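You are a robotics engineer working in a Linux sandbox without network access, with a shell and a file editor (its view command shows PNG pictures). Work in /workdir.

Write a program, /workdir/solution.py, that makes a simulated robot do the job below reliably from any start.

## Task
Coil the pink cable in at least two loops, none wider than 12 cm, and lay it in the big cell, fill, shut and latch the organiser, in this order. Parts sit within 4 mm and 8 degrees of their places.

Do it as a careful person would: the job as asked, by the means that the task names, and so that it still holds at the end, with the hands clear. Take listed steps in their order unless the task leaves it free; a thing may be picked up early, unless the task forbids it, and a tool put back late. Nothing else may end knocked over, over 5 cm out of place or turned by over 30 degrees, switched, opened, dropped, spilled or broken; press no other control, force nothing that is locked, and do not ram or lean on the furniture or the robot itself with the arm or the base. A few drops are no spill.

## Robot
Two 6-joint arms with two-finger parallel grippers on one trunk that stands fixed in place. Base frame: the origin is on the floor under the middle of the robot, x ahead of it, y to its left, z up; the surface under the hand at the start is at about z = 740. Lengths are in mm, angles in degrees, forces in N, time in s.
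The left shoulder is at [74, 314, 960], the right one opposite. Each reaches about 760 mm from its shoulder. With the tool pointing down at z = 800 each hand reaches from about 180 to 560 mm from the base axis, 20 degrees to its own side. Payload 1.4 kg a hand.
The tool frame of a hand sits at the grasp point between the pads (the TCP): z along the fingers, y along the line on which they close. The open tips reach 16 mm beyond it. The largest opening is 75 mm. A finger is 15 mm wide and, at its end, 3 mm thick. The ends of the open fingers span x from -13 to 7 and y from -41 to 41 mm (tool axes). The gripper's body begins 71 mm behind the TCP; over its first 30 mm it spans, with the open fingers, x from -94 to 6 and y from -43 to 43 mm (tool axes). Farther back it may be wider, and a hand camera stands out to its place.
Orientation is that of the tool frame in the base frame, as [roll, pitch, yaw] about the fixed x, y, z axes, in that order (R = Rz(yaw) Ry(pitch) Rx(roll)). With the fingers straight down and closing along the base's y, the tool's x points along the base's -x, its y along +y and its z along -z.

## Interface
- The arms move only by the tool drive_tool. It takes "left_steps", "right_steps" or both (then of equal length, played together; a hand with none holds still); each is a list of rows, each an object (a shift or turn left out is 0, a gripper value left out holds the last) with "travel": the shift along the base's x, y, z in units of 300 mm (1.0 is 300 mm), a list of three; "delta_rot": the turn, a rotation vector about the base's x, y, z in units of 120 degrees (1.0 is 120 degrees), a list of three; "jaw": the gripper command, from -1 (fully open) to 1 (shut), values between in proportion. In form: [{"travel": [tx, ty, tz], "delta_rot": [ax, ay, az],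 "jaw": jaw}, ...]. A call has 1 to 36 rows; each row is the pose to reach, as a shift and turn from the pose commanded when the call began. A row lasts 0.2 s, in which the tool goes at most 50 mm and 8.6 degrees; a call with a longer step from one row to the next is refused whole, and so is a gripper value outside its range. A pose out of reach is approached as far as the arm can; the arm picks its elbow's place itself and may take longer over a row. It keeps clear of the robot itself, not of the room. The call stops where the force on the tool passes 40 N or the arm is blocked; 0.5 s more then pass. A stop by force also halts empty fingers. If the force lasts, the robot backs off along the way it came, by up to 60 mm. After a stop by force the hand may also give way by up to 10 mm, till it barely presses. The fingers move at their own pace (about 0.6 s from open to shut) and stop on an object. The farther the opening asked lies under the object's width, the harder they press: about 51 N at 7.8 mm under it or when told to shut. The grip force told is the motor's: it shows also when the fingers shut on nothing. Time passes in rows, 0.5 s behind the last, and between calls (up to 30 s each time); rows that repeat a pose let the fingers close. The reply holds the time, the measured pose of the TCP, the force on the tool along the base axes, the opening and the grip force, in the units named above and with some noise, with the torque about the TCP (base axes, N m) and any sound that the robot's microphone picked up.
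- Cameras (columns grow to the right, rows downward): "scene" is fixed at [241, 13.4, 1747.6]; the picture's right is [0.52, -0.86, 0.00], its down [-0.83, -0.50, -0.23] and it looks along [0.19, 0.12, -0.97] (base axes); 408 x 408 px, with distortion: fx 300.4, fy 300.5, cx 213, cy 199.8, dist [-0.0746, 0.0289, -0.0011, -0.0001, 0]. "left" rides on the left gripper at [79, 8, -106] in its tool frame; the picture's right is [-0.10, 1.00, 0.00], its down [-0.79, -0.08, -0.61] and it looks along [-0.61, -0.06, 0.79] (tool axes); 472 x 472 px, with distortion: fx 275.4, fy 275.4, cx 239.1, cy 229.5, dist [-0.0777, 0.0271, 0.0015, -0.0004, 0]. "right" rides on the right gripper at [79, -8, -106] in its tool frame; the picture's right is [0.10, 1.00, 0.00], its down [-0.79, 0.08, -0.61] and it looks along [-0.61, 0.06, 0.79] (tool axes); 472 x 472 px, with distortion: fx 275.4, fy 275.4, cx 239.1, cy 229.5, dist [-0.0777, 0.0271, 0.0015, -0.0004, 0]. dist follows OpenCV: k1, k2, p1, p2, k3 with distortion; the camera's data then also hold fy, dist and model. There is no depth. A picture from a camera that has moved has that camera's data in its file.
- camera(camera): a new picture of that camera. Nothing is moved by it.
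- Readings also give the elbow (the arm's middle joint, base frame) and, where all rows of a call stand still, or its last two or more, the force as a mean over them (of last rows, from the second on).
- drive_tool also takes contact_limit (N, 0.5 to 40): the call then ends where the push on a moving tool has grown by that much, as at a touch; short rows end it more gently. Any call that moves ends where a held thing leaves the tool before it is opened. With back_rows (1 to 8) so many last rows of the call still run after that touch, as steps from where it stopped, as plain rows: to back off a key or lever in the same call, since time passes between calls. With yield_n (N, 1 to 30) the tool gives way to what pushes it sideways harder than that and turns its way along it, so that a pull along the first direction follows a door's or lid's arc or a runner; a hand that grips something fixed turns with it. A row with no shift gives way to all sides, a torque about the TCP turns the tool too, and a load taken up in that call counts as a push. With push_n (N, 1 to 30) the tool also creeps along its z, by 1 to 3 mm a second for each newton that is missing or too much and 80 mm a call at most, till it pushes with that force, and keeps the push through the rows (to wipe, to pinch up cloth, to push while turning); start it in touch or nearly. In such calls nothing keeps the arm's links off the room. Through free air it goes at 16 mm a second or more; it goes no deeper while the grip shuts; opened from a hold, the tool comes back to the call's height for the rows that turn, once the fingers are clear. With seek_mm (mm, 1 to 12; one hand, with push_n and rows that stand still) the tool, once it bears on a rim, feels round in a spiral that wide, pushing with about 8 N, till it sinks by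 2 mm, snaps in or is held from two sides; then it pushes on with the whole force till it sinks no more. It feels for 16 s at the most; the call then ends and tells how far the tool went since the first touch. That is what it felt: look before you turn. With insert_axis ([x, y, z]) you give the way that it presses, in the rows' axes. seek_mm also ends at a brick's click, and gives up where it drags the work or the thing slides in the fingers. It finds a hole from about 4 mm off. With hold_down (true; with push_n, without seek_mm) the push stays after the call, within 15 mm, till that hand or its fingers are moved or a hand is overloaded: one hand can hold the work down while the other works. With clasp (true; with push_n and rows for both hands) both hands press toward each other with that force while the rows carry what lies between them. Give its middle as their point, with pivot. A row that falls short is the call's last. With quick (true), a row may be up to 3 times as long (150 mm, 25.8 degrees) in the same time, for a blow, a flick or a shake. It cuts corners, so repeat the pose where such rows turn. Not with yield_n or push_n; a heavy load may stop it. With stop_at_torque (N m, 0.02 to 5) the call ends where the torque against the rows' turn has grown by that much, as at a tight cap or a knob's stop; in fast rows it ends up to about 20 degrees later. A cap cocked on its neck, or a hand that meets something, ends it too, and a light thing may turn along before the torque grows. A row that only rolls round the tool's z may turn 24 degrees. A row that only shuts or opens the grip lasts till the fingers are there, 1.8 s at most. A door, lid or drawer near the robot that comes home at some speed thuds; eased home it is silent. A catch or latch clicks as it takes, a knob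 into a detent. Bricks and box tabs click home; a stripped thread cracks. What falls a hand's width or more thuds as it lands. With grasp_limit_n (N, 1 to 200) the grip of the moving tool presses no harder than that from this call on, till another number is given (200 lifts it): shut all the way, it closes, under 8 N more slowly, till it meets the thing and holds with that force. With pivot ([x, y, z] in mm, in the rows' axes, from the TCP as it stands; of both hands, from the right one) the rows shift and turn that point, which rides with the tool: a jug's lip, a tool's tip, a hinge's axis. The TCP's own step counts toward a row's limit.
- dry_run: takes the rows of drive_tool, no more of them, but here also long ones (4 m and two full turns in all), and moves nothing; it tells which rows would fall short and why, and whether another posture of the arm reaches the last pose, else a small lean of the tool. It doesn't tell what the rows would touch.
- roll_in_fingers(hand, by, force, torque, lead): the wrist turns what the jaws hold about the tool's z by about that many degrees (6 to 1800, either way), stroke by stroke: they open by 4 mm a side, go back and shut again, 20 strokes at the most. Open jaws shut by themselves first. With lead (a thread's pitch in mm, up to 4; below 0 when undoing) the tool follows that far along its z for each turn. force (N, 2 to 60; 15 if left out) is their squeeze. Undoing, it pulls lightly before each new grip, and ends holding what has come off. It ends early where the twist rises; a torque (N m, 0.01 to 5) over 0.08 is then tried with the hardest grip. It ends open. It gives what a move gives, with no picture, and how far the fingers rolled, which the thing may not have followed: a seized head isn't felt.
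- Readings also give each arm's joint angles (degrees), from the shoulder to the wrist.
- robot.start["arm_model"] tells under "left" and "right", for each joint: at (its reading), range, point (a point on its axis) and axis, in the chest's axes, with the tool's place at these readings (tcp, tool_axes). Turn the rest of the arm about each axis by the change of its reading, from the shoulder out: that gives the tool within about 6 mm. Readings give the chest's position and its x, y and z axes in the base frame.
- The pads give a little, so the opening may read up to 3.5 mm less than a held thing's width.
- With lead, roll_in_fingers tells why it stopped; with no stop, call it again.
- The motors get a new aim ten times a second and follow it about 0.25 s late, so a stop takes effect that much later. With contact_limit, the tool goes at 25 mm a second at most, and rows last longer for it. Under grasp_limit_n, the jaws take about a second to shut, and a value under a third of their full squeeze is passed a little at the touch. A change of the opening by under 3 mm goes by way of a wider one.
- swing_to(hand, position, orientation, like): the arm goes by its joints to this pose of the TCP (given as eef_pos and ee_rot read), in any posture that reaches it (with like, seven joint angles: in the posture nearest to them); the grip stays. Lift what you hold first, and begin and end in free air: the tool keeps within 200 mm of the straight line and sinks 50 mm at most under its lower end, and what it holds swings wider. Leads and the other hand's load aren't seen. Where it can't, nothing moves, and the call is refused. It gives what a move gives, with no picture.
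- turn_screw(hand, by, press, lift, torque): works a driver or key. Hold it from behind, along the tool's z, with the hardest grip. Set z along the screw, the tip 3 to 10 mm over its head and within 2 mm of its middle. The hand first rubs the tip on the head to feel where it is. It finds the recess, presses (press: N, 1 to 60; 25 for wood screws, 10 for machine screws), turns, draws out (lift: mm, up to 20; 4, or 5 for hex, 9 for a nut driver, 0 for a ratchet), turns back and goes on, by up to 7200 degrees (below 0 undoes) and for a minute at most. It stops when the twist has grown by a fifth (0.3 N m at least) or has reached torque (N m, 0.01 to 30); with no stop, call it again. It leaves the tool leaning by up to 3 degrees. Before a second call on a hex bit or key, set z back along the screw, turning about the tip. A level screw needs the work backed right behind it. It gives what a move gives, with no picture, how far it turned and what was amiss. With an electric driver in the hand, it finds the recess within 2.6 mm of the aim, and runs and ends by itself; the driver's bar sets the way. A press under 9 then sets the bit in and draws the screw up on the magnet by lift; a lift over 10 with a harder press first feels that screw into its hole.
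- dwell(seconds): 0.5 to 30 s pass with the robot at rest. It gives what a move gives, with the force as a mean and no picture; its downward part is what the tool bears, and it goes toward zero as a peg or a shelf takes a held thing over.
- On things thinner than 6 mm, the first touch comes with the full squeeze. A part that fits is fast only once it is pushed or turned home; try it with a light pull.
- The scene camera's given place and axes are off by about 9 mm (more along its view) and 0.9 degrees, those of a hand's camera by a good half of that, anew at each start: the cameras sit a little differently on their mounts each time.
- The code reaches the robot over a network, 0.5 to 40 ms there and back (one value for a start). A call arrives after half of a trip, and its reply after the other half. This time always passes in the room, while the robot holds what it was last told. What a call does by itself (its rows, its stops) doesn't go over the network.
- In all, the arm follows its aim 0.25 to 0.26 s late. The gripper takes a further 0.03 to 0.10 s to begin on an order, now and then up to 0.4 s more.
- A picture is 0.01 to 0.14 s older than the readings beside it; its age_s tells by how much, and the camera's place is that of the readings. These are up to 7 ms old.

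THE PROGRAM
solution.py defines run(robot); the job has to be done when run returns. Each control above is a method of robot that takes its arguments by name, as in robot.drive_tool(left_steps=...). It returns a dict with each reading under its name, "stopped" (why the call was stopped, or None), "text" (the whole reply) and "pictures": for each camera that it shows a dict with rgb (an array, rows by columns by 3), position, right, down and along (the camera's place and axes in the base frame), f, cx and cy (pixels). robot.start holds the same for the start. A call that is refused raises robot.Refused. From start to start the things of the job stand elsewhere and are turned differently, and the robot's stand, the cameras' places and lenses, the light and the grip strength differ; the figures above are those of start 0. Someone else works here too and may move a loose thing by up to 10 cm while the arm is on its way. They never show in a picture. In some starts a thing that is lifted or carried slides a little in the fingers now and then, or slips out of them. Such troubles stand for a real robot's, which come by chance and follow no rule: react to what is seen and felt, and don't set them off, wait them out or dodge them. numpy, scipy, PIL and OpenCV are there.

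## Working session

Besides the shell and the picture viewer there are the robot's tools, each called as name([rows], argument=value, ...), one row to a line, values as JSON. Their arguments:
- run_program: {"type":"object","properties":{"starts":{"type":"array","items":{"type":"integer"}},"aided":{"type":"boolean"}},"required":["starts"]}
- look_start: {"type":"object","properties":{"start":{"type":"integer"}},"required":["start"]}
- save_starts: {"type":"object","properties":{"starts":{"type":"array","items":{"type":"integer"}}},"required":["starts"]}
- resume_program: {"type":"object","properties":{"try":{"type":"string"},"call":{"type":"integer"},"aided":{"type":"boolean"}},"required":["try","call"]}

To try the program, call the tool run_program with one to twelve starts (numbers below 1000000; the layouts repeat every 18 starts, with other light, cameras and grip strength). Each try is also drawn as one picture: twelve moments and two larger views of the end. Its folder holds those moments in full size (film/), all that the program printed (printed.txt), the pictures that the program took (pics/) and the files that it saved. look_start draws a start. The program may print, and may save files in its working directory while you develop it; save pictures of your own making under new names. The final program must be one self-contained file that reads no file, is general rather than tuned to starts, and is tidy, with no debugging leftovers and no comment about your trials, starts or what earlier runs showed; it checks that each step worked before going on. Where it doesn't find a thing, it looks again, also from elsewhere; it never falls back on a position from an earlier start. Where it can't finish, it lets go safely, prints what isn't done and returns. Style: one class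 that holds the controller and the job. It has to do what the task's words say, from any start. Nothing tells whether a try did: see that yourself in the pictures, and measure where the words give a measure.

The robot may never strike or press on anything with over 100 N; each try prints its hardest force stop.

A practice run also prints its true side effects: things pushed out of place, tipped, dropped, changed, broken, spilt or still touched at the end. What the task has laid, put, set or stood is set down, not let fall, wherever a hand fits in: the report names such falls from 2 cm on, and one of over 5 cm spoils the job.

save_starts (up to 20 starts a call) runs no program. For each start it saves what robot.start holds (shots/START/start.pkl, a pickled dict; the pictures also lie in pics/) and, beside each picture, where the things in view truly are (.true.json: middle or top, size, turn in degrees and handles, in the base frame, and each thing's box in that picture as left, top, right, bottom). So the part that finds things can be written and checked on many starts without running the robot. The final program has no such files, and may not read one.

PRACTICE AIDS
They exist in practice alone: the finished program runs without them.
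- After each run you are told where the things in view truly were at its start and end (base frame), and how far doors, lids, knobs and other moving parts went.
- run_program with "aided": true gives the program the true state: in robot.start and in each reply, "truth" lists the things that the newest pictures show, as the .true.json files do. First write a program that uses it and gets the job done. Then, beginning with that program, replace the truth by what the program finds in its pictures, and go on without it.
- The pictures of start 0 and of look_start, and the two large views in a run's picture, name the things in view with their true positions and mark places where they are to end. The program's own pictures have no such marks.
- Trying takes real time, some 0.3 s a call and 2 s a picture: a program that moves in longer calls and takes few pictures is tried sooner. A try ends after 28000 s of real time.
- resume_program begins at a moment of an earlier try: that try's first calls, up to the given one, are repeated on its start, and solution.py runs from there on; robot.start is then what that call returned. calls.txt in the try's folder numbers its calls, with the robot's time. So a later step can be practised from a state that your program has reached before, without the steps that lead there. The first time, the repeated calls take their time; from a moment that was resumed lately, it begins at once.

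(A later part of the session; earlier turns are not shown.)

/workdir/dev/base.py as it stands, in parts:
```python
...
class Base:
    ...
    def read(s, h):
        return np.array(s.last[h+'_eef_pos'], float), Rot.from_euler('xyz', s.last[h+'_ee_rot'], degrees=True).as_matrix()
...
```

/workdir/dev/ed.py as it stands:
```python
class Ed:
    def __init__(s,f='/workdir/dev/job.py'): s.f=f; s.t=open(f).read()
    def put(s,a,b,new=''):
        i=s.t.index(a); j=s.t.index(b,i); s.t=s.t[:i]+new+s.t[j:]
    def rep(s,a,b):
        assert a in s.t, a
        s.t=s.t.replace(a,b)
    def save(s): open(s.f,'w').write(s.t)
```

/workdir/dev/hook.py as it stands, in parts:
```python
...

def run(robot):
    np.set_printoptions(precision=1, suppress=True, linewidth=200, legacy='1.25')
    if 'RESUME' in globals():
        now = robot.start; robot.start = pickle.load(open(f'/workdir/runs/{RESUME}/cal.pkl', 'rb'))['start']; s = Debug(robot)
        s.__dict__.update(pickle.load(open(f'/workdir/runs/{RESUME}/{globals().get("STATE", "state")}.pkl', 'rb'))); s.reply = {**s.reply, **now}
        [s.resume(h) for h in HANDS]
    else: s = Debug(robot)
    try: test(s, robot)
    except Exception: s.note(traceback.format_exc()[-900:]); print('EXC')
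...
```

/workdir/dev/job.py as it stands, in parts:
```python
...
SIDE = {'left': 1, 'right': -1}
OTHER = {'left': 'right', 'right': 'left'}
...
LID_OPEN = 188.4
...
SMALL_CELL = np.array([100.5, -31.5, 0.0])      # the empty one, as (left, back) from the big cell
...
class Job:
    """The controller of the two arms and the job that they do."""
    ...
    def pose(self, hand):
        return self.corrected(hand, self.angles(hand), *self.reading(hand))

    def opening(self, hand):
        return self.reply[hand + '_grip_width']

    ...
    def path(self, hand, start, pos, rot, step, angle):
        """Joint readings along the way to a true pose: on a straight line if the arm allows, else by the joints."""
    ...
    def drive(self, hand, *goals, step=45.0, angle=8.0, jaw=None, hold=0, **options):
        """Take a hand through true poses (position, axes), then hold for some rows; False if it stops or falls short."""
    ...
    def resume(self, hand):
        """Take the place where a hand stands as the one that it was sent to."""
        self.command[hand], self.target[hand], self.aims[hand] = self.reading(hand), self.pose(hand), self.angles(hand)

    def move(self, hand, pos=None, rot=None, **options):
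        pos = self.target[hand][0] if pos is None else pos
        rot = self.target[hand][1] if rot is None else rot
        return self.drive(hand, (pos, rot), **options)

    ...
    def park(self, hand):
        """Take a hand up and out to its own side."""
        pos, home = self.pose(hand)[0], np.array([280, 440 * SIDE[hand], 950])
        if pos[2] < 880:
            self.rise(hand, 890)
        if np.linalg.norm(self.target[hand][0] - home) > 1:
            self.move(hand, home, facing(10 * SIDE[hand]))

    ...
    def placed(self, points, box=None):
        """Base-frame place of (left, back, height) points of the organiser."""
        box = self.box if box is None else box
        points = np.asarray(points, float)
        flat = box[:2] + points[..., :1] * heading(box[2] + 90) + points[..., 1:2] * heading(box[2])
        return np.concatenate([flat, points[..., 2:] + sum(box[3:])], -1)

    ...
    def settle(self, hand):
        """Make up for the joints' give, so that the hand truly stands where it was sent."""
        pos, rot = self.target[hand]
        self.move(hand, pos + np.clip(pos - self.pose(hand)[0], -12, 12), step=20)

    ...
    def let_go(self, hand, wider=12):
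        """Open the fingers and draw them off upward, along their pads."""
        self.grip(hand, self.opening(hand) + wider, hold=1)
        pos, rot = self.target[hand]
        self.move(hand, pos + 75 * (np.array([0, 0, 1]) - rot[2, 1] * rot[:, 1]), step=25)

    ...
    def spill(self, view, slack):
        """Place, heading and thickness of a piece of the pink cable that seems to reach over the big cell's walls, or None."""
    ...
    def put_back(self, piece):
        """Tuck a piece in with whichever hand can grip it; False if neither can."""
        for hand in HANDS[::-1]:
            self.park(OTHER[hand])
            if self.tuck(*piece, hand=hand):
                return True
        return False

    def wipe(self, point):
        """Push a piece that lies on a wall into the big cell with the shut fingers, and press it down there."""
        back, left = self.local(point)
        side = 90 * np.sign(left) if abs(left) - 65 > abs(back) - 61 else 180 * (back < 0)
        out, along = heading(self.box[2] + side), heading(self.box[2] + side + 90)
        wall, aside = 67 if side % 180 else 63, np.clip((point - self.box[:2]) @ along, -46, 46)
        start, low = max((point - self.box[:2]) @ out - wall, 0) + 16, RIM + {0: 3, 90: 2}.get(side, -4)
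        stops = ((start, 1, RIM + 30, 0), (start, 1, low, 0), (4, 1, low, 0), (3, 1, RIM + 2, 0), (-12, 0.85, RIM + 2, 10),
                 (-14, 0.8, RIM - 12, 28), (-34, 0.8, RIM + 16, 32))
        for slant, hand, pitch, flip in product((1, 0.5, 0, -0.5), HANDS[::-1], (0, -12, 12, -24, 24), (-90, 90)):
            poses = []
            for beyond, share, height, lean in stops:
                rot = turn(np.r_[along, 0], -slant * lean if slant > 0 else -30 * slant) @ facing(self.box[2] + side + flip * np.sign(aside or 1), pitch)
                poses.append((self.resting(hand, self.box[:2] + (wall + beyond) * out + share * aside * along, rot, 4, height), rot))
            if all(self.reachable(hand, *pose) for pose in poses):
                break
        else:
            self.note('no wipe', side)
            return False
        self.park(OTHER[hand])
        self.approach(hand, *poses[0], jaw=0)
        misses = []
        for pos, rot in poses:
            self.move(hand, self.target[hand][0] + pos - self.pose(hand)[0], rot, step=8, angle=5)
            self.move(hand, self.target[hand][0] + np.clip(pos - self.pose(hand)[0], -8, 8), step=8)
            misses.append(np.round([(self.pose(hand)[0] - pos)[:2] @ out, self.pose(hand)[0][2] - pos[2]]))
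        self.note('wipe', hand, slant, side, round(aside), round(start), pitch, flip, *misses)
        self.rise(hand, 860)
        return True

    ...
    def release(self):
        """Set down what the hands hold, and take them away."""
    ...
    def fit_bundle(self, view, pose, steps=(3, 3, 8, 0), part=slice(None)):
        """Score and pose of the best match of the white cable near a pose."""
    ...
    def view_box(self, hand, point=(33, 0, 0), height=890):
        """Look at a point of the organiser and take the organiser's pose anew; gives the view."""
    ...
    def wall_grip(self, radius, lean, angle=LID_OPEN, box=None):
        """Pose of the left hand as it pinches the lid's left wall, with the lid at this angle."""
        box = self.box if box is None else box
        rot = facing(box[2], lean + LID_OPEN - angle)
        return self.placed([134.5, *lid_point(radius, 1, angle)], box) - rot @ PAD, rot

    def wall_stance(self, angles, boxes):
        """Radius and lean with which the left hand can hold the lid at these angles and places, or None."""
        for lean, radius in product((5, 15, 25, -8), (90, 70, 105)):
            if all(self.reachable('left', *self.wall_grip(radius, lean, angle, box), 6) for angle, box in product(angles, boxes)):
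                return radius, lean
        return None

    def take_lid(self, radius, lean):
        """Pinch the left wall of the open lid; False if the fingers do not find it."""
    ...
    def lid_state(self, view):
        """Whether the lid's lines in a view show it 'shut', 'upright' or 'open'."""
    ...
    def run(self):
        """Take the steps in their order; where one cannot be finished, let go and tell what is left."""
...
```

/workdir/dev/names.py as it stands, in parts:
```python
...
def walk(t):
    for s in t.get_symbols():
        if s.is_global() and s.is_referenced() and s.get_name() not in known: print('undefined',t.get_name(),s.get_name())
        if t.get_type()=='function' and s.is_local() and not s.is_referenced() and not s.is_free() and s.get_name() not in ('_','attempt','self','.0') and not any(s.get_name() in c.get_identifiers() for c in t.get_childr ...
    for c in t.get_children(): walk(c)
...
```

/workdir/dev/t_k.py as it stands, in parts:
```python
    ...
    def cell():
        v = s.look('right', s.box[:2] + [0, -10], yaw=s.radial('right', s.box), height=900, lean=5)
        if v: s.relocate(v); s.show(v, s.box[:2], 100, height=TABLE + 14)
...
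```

```bash
cd /workdir; sed -n 1660,1893p dev/job.py; grep -n "self\.\(note\|show\|spy\|plot\|save\|keep\|heard\)(" dev/job.py | grep -v "^[0-9]*: *self\.\(note\|show\|spy\|plot\|save\|keep\|heard\)("; sed -n 936,962p dev/job.py
```

```text
            self.move('left', self.target['left'][0] + [0, 0, 36], step=15, hold=1)
        return self.set_bundle(self.spare_place(self.box[2]), stance, over)

    def packed_bundle(self):
        """Pose of the white cable in its cell, with whether it sits right; None if it is not there."""
        view = self.view_box('left', SMALL_CELL, 855)
        lift = [0, 0, 0, 2 + self.lift]
        score, pose = self.fit_bundle(view, self.spot_bundle(view, self.bundle_place(), 30)[1] + lift, (1, 1, 3, 0))
        clear, rear = self.fit_bundle(view, np.r_[self.placed(SMALL_CELL * [1, -1, 1])[:2], self.box[2], 0] + lift, (1, 1, 3, 0))
        pose[3] = 2.0
        miss = self.bundle_place() - pose
        self.note('packed', round(score, 2), round(clear, 2), np.array(self.local(pose)), round(wrap(miss[2]), 1), round(miss[3], 1), np.array(self.local(rear)))
        if score < 0.45:
            return None, False
        return pose, score > 0.85 * clear and np.linalg.norm(miss[:2]) < 3.3 and abs(wrap(miss[2]) - 1.5) < 5

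    def fill(self):
        """Set the loose white cable in the empty small cell, the same way round as the other one."""
        self.park('right')
        self.make_room()
        pose, last = None, []
        for attempt in range(10):
            pose = self.find_bundle(last) if pose is None else pose
            if pose is None:
                continue
            stance, goal = self.bundle_plan(pose)
            over = self.take_bundle(pose, stance)
            seated = np.linalg.norm((pose - goal)[:2]) < 6 and abs(wrap(pose[2] - goal[2])) < 14 and attempt % 3
            carried = over is not None and (self.centre_bundle(stance, over, (3, 2, -2)) if seated else self.set_bundle(goal, stance, over))
            self.grip('left', min(self.opening('left') + 9, 23), hold=1)
            self.move('left', self.target['left'][0] + [0, 0, 70], step=20)
            last, boxed, pose = [goal if carried else self.tip('left')], self.off_box(goal if carried else pose) == 0, None
            if boxed:
                pose, right = self.packed_bundle()
                self.spy('packed')
                if right:
                    return
        raise self.Failed('the white cable does not sit in its cell')

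    # ---------------------------------------------------------------- the lid and the latches

    def view_box(self, hand, point=(33, 0, 0), height=890):
        """Look at a point of the organiser and take the organiser's pose anew; gives the view."""
        for aside, more in ((0, 0), (30, 0), (-30, 40), (0, 80)):
            place = self.placed(point)[:2]
            view = self.look(hand, place, yaw=self.radial(hand, place) + SIDE[hand] * aside, height=height + more)
            if view and self.relocate(view):
                return view
        raise self.Failed('the organiser was not found again')

    def wall_grip(self, radius, lean, angle=LID_OPEN, box=None):
        """Pose of the left hand as it pinches the lid's left wall, with the lid at this angle."""
        box = self.box if box is None else box
        rot = facing(box[2], lean + LID_OPEN - angle)
        return self.placed([134.5, *lid_point(radius, 1, angle)], box) - rot @ PAD, rot

    def wall_stance(self, angles, boxes):
        """Radius and lean with which the left hand can hold the lid at these angles and places, or None."""
        for lean, radius in product((5, 15, 25, -8), (90, 70, 105)):
            if all(self.reachable('left', *self.wall_grip(radius, lean, angle, box), 6) for angle, box in product(angles, boxes)):
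                return radius, lean
        return None

    def take_lid(self, radius, lean):
        """Pinch the left wall of the open lid; False if the fingers do not find it."""
        pos, rot = self.wall_grip(radius, lean)
        self.approach('left', pos, rot, jaw=24)
        if 0.4 < self.pinch('left', pos + rot @ PAD, rot, 24, lid_point(radius, 6)[1], firmly=False, gently=True) < 4:
            return True
        self.note('no wall', self.opening('left'))
        self.let_go('left')
        return False

    def prop(self, hand, angles, depths, outside):
        """Poses in which the shut fingers, coming from their side, touch the lid's edge on its outside or inside."""
        sideways = np.r_[heading(self.box[2] + 90), 0]
        for roll, lean in sorted(product((50, 40, 60), (0, 12, -12, 24, -24, 36, -36)), key=lambda pair: abs(pair[0] - 50) + abs(pair[1])):
            rot, poses = facing(self.box[2], lean, -SIDE[hand] * roll), []
            for angle, depth in zip(angles, depths):
                normal = np.r_[heading(self.box[2]) * np.sin(np.radians(angle)), np.cos(np.radians(angle))] * (1 if outside else -1)
                edge = self.placed([33.3 + SIDE[hand] * 100, *lid_point(100, 8 * outside, angle)])
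                section = np.array([[x, y, 0] for x in (7, -9 - depth) for y in (-5, 5)]) @ rot.T
                section -= np.outer(section @ sideways, rot[:, 2]) / (rot[:, 2] @ sideways)
                poses.append((edge + (depth - TIP) * rot[:, 2] - (section @ normal).min() * normal, rot))
            if all(self.reachable(hand, *pose) for pose in poses):
                return poses
        return None

    def lid_plan(self):
        """How the left hand raises the lid, the right one pushes it over and the left one lowers it."""
        return (self.wall_stance((LID_OPEN, 160, 132), [self.box]), self.prop('right', (148, 134, 118, 103, 88, 76, 66), [30] * 7, True),
                self.prop('left', (62, 48, 35, 24, 15), (30, 30, 26, 18, 10), False))

    def latch_pose(self, hand, back, height):
        """Pose with the near fingertip at a point before a latch, and the far one over the lid."""
        rot = turn(np.r_[heading(self.box[2] + 90), 0], -14.5) @ facing(self.box[2] - 90 * SIDE[hand])
        return self.placed([LATCHES[hand], back, height]) - TIP * rot[:, 2] + SIDE[hand] * 36 * rot[:, 1], rot

    def handy(self, box):
        """Whether the hands could fill, shut and latch the organiser if it stood there."""
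        now, self.box = self.box, box
        good = (all(self.reachable(hand, *self.latch_pose(hand, -80, height)) for hand, height in product(HANDS, (750, 790)))
                and self.can_grip(self.bundle_place() - [8, 0, 0, 0], 0, 8) and None not in self.lid_plan())
        self.box = now
        return good

    def make_room(self):
        """Slide the organiser by its lid, if the hands cannot work on it where it stands, and no farther than they need."""
        for attempt in range(3):
            self.park('left')
            middle = self.placed([33, 0, 0])[:2]
            for shift, swing in sorted(product(range(-40, 81, 8), range(-30, 31, 5)), key=lambda pair: np.hypot(pair[0], 1.8 * pair[1])):
                goal = np.r_[middle + [shift, 0] - 33 * heading(self.box[2] + swing + 90), self.box[2] + swing]
                if abs(goal[2]) <= abs(self.box[2]) + 5 and self.handy(goal):
                    break
            else:
                raise self.Failed('the organiser stands out of reach')
            self.note('room', shift, swing)
            if shift == swing == 0:
                return
            goal += (goal - self.box) * 0.1
            stance = self.wall_stance([LID_OPEN], [self.box, goal])
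            if stance and self.take_lid(*stance):
                self.drive('left', *[self.wall_grip(*stance, 185, box) for box in np.linspace(self.box, goal, 3)], step=10, angle=3)
                self.move('left', *self.wall_grip(*stance, box=goal), hold=1)
                self.let_go('left')
                self.box = goal
            self.view_box('left')
        self.park('left')

    def lid_state(self, view):
        """Whether the lid's lines in a view show it 'shut', 'upright' or 'open'."""
        def support(angle):
            found = self.edges(view, self.box, lid_lines(angle)[[1, 4, 5, 6, 7]], 2.5)
            return np.sum(np.abs(self.edge_terms(view, self.box, found)[0]) < 1.2)
        shut, upright, flat = (max(map(support, angles)) for angles in ((0, 3), range(72, 110, 3), (182, 185, LID_OPEN)))
        self.note('lid', shut, upright, flat)
        scores = {'shut': max(shut, 52), 'upright': upright, 'open': flat}
        return max(scores, key=scores.get)

    def swing_lid(self, upright):
        """Raise the lid with the left hand, push it over with the right one, and ease it down with the left."""
        self.park('left')
        stance, push, catch = self.lid_plan()
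        if stance is None or push is None:
            raise self.Failed('the lid is out of reach')
        if not upright:
            if not self.take_lid(*stance):
                self.rise('left', 900)
                return
            self.drive('left', *[self.wall_grip(*stance, angle) for angle in np.linspace(180, 132, 6)], step=15, angle=5)
            self.view_box('right', (-25, -15, 0), 900)
            push = self.lid_plan()[1] or push
            self.move('right', self.target['right'][0] + [0, -100, 20])
        right = np.r_[heading(self.box[2] - 90), 0]
        self.move('right', push[0][0] + 80 * right + [0, 0, 60], push[0][1], jaw=0)
        self.drive('right', (push[0][0] + 50 * right, push[0][1]), *push[:2], step=15)
        if not upright:
            self.grip('left', 24, hold=1)
            pos, rot = self.target['left']
            self.move('left', pos - 25 * rot[:, 2], step=10)
            self.move('left', pos - 50 * rot[:, 2] - 70 * right + [0, 0, 30], jaw=0)
        catch = self.lid_plan()[2] or catch
        if catch:
            self.move('left', catch[0][0] - 60 * right, catch[0][1], jaw=0)
            self.move('left', *catch[0], step=20)
        self.drive('right', *push[2:], step=12)
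        self.move('right', push[-1][0] + 70 * right + [0, 0, 50])
        if catch:
            self.drive('left', *catch[1:], step=12)
            self.move('left', catch[-1][0] - 35 * right + [0, 0, 2], step=8)
        self.park('right')
        self.rise('left', 900)

    def shut(self):
        """Shut the lid."""
        self.rise('left', 900)
        for attempt in range(5):
            state = self.lid_state(self.view_box('left', height=930))
            if state == 'shut':
                return
            if state == 'open':
                self.make_room()
            self.swing_lid(state == 'upright')
        raise self.Failed('the lid is not shut')

    def latch(self, hand):
        """Fold a latch down with the near finger, press the lid with the far one, and squeeze the latch home.

        It clicks as it meets its catch and again behind it; a click as the fingers leave means that it sprang back.
        """
        self.park(OTHER[hand])
        start = self.clicks
        for attempt, press in enumerate((9, 13, 9, 16)):
            self.view_box(hand)
            self.move(hand, *self.latch_pose(hand, -73, 830), jaw=72)
            self.move(hand, *self.latch_pose(hand, -73, 787), step=15)
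            lag = np.clip(self.pose(hand)[0] - self.target[hand][0], -8, 8)
            self.move(hand, self.latch_pose(hand, -72, 760)[0] - lag, step=5, hold=1)
            self.move(hand, self.latch_pose(hand, -72, 758 - press)[0] - lag, step=5)
            self.note('pressed', self.pose(hand)[0] - self.latch_pose(hand, -72, 758)[0])
            for width, force in ((67, 7), (63, 7), (59, 200), (52, 200)):
                if force < 200 or self.clicks < start + 2:
                    self.grip(hand, width, hold=3, grasp_limit_n=force)
            self.spy((self.clicks - start, self.opening(hand)))
            pressed = self.clicks
            self.move(hand, self.target[hand][0] + [0, 0, press + 4], step=5, grasp_limit_n=200)
            self.move(hand, self.target[hand][0] + [0, 0, 60], step=20, jaw=75)
            if self.clicks > pressed:
                start = self.clicks
            elif self.clicks >= start + (1 if attempt else 2):
                return
            elif attempt == 1 and hand == 'left':       # with no click at all, the lid may still stand upright
                self.swing_lid(True)
        raise self.Failed(f'the {hand} latch did not click home')

    # ---------------------------------------------------------------- the job

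    def run(self):
        """Take the steps in their order; where one cannot be finished, let go and tell what is left."""
        steps = [('find the organiser', self.survey), ('bring the organiser within reach', self.make_room),
                 ('coil the pink cable in the big cell', self.coil), ('put the white cable in its cell', self.fill),
                 ('shut the lid', self.shut), ('close the left latch', lambda: self.latch('left')),
                 ('close the right latch', lambda: self.latch('right'))]
        for k, (_, step) in enumerate(steps):
            try:
                step()
            except (self.Failed, self.robot.Refused) as trouble:
                print(f'Stopped: {trouble}. Not done: ' + '; '.join(name for name, _ in steps[k:]) + '.')
                self.note('FAILED', trouble)
                break
        else:
            self.note('DONE')
        self.release()
        return np.array([min(self.box[0] + 180, 525), self.box[1] - 200 - farther])

    def sweep(self, hand, waypoints, pitch=0.0, wish=(0.0, 0.0), **options):
        """Carry the fingertips through (x, y, z, yaw), leaning as needed and turning as far as the wrist goes."""
        waypoints = np.array(waypoints, float)
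        dense = [waypoints[0]]
        for a, b in zip(waypoints, waypoints[1:]):
            count = int(max(np.linalg.norm((b - a)[:3]) / 80, abs(b[3] - a[3]) / 24)) + 1
            dense += list(np.linspace(a, b, count + 1)[1:])
        goals, lean, leans = [], np.array(wish, float), []
        for *point, yaw in dense[::-1]:
            radial = self.radial(hand, point)
            for room, choices in ((132, 5), (126, 5), (120, 5), (114, 30), (108, 90), (96, 130)):
                turned = np.clip(yaw, radial - room, radial + room)
                found = self.posture(hand, np.array(point), turned, pitch, 0.7 * lean + 0.3 * np.array(wish), choices)
                if found:
                    *goal, lean = found
                    goals.append(goal)
                    leans.append((round(turned), *lean))
                    break
            else:
                leans.append((round(yaw), 'none'))
        self.note('sweep', [l for l in leans[::-1] if l[1] == 'none' or np.hypot(*l[1:]) > 42], leans[-1], leans[0])
        return bool(goals) and self.drive(hand, *goals[::-1], **options)

    def posture(self, hand, point, yaw, pitch, wish, choices=60):
        """The pose with the fingertips at a point whose lean is nearest to a wished one, with that lean."""
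```

```bash
cd /workdir; cat > v/e80.py <<'EOF'
import sys; sys.path.insert(0,'/workdir/dev')
from ed import Ed
e=Ed()
e.rep("""                self.resume(hand)
                return False
        return True
""","""                self.resume(hand)
                if f'({OTHER[hand]} hand): the arm was blocked' in self.reply['text']:
                    self.resume(OTHER[hand])
                return False
        return True
""")
e.rep("""        for goal in goals[:5:2]:
            self.move(hand, *goal, jaw=75, hold=1)
""","""        if goals and self.opening(OTHER[hand]) < 20:        # turn the wrist well away from the hand that holds the cable
            self.move(hand, np.r_[goals[0][0][:2] + [0, 100 * SIDE[hand]], 920], goals[0][1], jaw=75)
        for goal in goals[:5:2]:
            self.move(hand, *goal, jaw=75, hold=1)
""")
e.rep("""                    if not (pinch and self.put_back(spill)) and not self.wipe(spill[0]) and not pinch:
                        self.put_back(spill)
""","""                    done = pinch and self.put_back(spill) or self.wipe(spill[0]) or not pinch and self.put_back(spill)
                    if not done and self.box[0] < 320:      # the hands need more room before the organiser
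                        self.park('right')
                        self.slide(self.box + [45, 0, 0])
""")
e.put("""            goal += (goal - self.box) * 0.1
""","""    def lid_state(""","""            self.slide(goal + (goal - self.box) * 0.1)
        self.park('left')

    def slide(self, goal):
        \"\"\"Slide the open organiser by its lid to a pose, and look where it has got to.\"\"\"
        stance = self.wall_stance([LID_OPEN], [self.box, goal])
        if stance and self.take_lid(*stance):
            self.drive('left', *[self.wall_grip(*stance, 185, box) for box in np.linspace(self.box, goal, 3)], step=10, angle=3)
            self.move('left', *self.wall_grip(*stance, box=goal), hold=1)
            self.let_go('left')
            self.box = goal
        self.view_box('left')

""")
e.save()
EOF
python v/e80.py; diff dev/job.py dev/job_078.py; grep -n "blocked" runs/078_start160/log.txt runs/078_start158/log.txt | head -5; grep -n "box\|no wipe" runs/078_start160/log.txt | tail -8; sed -n 551,568p dev/job.py; sed -n 864,871p dev/job.py; sed -n 1025,1031p dev/job.py; grep -n "self\.\(note\|show\|spy\|plot\|save\|keep\|heard\)(" dev/job.py | awk -F: '{print $1}' | wc -l; grep -n "self\.\(note\|show\|spy\|plot\|save\|keep\|heard\)(" dev/job.py | grep -v ")$"
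```

```text
288,289d287
<                 if f'({OTHER[hand]} hand): the arm was blocked' in self.reply['text']:
<                     self.resume(OTHER[hand])
1328,1329d1325
<         if goals and self.opening(OTHER[hand]) < 20:        # turn the wrist well away from the hand that holds the cable
<             self.move(hand, np.r_[goals[0][0][:2] + [0, 100 * SIDE[hand]], 920], goals[0][1], jaw=75)
1489,1492c1485,1486
<                     done = pinch and self.put_back(spill) or self.wipe(spill[0]) or not pinch and self.put_back(spill)
<                     if not done and self.box[0] < 320:      # the hands need more room before the organiser
<                         self.park('right')
<                         self.slide(self.box + [45, 0, 0])
---
>                     if not (pinch and self.put_back(spill)) and not self.wipe(spill[0]) and not pinch:
>                         self.put_back(spill)
1786c1780,1787
<             self.slide(goal + (goal - self.box) * 0.1)
---
>             goal += (goal - self.box) * 0.1
>             stance = self.wall_stance([LID_OPEN], [self.box, goal])
>             if stance and self.take_lid(*stance):
>                 self.drive('left', *[self.wall_grip(*stance, 185, box) for box in np.linspace(self.box, goal, 3)], step=10, angle=3)
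>                 self.move('left', *self.wall_grip(*stance, box=goal), hold=1)
>                 self.let_go('left')
>                 self.box = goal
>             self.view_box('left')
1788,1797d1788
< 
<     def slide(self, goal):
<         """Slide the open organiser by its lid to a pose, and look where it has got to."""
<         stance = self.wall_stance([LID_OPEN], [self.box, goal])
<         if stance and self.take_lid(*stance):
<             self.drive('left', *[self.wall_grip(*stance, 185, box) for box in np.linspace(self.box, goal, 3)], step=10, angle=3)
<             self.move('left', *self.wall_grip(*stance, box=goal), hold=1)
<             self.let_go('left')
<             self.box = goal
<         self.view_box('left')
runs/078_start160/log.txt:59:317.6 short: 22 ['row 17 (left hand): the arm was blocked (arm near the other arm); the commanded pose is now the measured one']
runs/078_start160/log.txt:86:400.8 short: 17 ['row 12 (left hand): the arm was blocked (arm near the other arm); the commanded pose is now the measured one']
runs/078_start158/log.txt:62:342.3 short: 22 ['row 17 (left hand): the arm was blocked (arm near the other arm); the commanded pose is now the measured one']
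runs/078_start158/log.txt:92:439.2 short: 29 ['row 9 (left hand): the arm was blocked (arm near the other arm); the commanded pose is now the measured one']
1:40.5 box [283.9 -70.3   4.7] [(35, 451), (35, 380), (34, 429), (28, 368), (35, 418), (34, 405), (35, 324), (35, 442), (32, 247), (32, 427), (30, 366), (33, 450), (32, 452), (36, 270)] [-0.3 -0.3  0.7 -1.5  1.8  1.9 -0.8 -0.5  1.7 -0.5  0.1 -0. ] [ 0.9  0.3  0.  -2.3  1.7 -0.7  2.1  4.3  1.  -0.1  0.   0.1]
131:547.7 no wipe 180
138:568.0 no wipe 180
146:588.5 no wipe 180
153:609.0 no wipe 180
160:629.4 no wipe 180
167:649.8 no wipe 180
174:670.2 no wipe 180
        return np.median([view['fit'] for view in good]) > 150

    def relocate(self, view, radius=100, swing=24, least=10):
        """Take the organiser's pose anew from one view; False if that does not show it."""
        score, box = self.spot_box(view, self.box[:2], radius, self.box[2] + np.arange(-swing, swing + 1, 2.0))
        if score < least:
            self.note('no box', score)
            return swing == 24 and self.relocate(view, 130, 60, 17)
        for count, reach in ((RIM_LINES, 6), (BODY_LINES, 4), (BODY_LINES, 2.5), (BODY_LINES, 2.5)):
            found = self.edges(view, box, LINES[:count], reach)
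            for scale in (4, 1, 0.4):
                miss, _, jac = self.edge_terms(view, box, found)
                weighted = jac.T / (1 + (miss / (scale * reach / 2)) ** 2)
                box = box + np.linalg.solve(weighted @ jac + 0.2 * np.eye(4), weighted @ miss - [0, 0, 0, 0.2 * box[3]])
        self.note('relocate', round(score), np.sum(np.abs(miss) < 1), box[:3] - self.box, round(box[3], 1))
        if np.sum(np.abs(miss) < 1) < 50:
            return False
        self.box, self.lift = box[:3], box[3]
        return np.sum(width > 6.5) > 12 or 0.6 < self.opening(hand) < 6 and self.reply[hand + '_grip_force'] > 4

    def approach(self, hand, pos, rot, **options):
        """Go to a place above a pose, clear of all that lies on the table."""
        for up in (100, 80, 65, 50):
            if self.reachable(hand, pos + [0, 0, up], rot, 1):
                break
        return self.move(hand, pos + [0, 0, up], rot, **options)
        return *stance[:2], pointing + stance[0] - stance[2]

    def let_go(self, hand, wider=12):
        """Open the fingers and draw them off upward, along their pads."""
        self.grip(hand, self.opening(hand) + wider, hold=1)
        pos, rot = self.target[hand]
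        self.move(hand, pos + 75 * (np.array([0, 0, 1]) - rot[2, 1] * rot[:, 1]), step=25)
58
```

```bash
cd /workdir; cat > dev/tidy.py <<'EOF'
import re
t=open('/workdir/dev/job.py').read()
t='\n'.join(l for l in t.split('\n') if not re.match(r'\s*self\.(note|show|spy|plot|save|keep|heard)\(',l))
def rep(a,b):
    global t
    assert t.count(a)==1,(t.count(a),a)
    t=t.replace(a,b)
rep("                break\n        else:\n        self.release()","                break\n        self.release()")
rep("goals, lean, leans = [], np.array(wish, float), []","goals, lean = [], np.array(wish, float)")
rep("                    leans.append((round(turned), *lean))\n","")
rep("            else:\n                leans.append((round(yaw), 'none'))\n","")
rep("        misses = []\n        for pos, rot in poses:","        for pos, rot in poses:")
rep("            misses.append(np.round([(self.pose(hand)[0] - pos)[:2] @ out, self.pose(hand)[0][2] - pos[2]]))\n","")
rep("        clear, rear = self.fit_bundle(view, np.r_[self.placed(SMALL_CELL * [1, -1, 1])[:2], self.box[2], 0] + lift, (1, 1, 3, 0))","        clear = self.fit_bundle(view, np.r_[self.placed(SMALL_CELL * [1, -1, 1])[:2], self.box[2], 0] + lift, (1, 1, 3, 0))[0]")
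t=t.rstrip('\n')+'\n\n\ndef run(robot):\n    Job(robot).run()\n'
open('/workdir/v/tidy0.py','w').write(t)
EOF
python dev/tidy.py && python -m py_compile v/tidy0.py; python - <<'EOF'
import ast
t=open('/workdir/v/tidy0.py').read()
tree=ast.parse(t)
for f in ast.walk(tree):
    if isinstance(f,ast.FunctionDef):
        st={};ld=set()
        for n in ast.walk(f):
            if isinstance(n,ast.Name):
                if isinstance(n.ctx,ast.Store): st.setdefault(n.id,n.lineno)
                else: ld.add(n.id)
        for a in f.args.args:
            if a.arg!='self': st.setdefault(a.arg,f.lineno)
        for k,l in st.items():
            if k not in ld and k!='_': print(f.name,k,l,t.split('\n')[l-1].strip()[:110])
names=[n.name for n in ast.walk(tree) if isinstance(n,ast.FunctionDef)]
import re
for n in names:
    if len(re.findall(r'\b'+n+r'\b',t))<2: print('unused def',n)
for n in tree.body:
    if isinstance(n,ast.Assign):
        for x in ast.walk(n.targets[0]):
            if isinstance(x,ast.Name) and len(re.findall(r'\b'+x.id+r'\b',t))<2: print('unused const',x.id)
EOF
python dev/names.py v/tidy0.py | grep -v unused; grep -n "print(" v/tidy0.py
```

```text
register attempt 538 for attempt in range(3):
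take_middle attempt 866 for attempt in range(12):
settle rot 952 pos, rot = self.target[hand]
move_plug attempt 1012 for attempt in range(3):
make_room attempt 1717 for attempt in range(3):
shut attempt 1787 for attempt in range(5):
unused def __init__
no attr set()
1836:                print(f'Stopped: {trouble}. Not done: ' + '; '.join(name for name, _ in steps[k:]) + '.')
```

```bash
cd /workdir; python - <<'EOF'
t=open('dev/tidy.py').read()
add='''
for name in ('register','take_middle','move_plug','make_room','shut'):
    i=t.index('    def %s('%name); j=t.index('for attempt in',i)
    t=t[:j]+'for _ in'+t[j+len('for attempt in'):]
i=t.index('    def settle('); j=t.index('pos, rot = self.target[hand]',i)
t=t[:j]+'pos = self.target[hand][0]'+t[j+len('pos, rot = self.target[hand]'):]
rep("LOBES = {1:","# For each half: its kinks (place, bend), where its end is gripped, how the left hand holds the middle meanwhile,\\n# and the path (x, y, height, total turn) on which that end is wound down into the big cell.\\nLOBES = {1:")
rep("""yaw + 0.6 * swing),
                             (*spot""","""yaw + 0.6 * swing),
                          (*spot""")
'''
t=t.replace("t=t.rstrip(",add+"t=t.rstrip(").replace('/workdir/v/tidy0.py','/workdir/solution.py')
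open('dev/tidy.py','w').write(t)
EOF
python dev/tidy.py && python -m py_compile solution.py && python dev/names.py solution.py | grep -v unused; grep -n -A5 "def settle" solution.py; tail -22 solution.py; cp dev/job.py dev/job_079.py; cp solution.py dev/final_079.py; grep -n "open(\|import\|truth" solution.py; wc solution.py
```

```text
no attr set()
952:    def settle(self, hand):
953-        """Make up for the joints' give, so that the hand truly stands where it was sent."""
954-        pos = self.target[hand][0]
955-        self.move(hand, pos + np.clip(pos - self.pose(hand)[0], -12, 12), step=20)
956-
957-    def sink(self, hand, height):
                self.swing_lid(True)
        raise self.Failed(f'the {hand} latch did not click home')

    # ---------------------------------------------------------------- the job

    def run(self):
        """Take the steps in their order; where one cannot be finished, let go and tell what is left."""
        steps = [('find the organiser', self.survey), ('bring the organiser within reach', self.make_room),
                 ('coil the pink cable in the big cell', self.coil), ('put the white cable in its cell', self.fill),
                 ('shut the lid', self.shut), ('close the left latch', lambda: self.latch('left')),
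                 ('close the right latch', lambda: self.latch('right'))]
        for k, (_, step) in enumerate(steps):
            try:
                step()
            except (self.Failed, self.robot.Refused) as trouble:
                print(f'Stopped: {trouble}. Not done: ' + '; '.join(name for name, _ in steps[k:]) + '.')
                break
        self.release()


def run(robot):
    Job(robot).run()
2:from itertools import product
4:import cv2
5:import numpy as np
6:from scipy import ndimage as ndi
7:from scipy.spatial.transform import Rotation
  1844  13562 107864 solution.py
```

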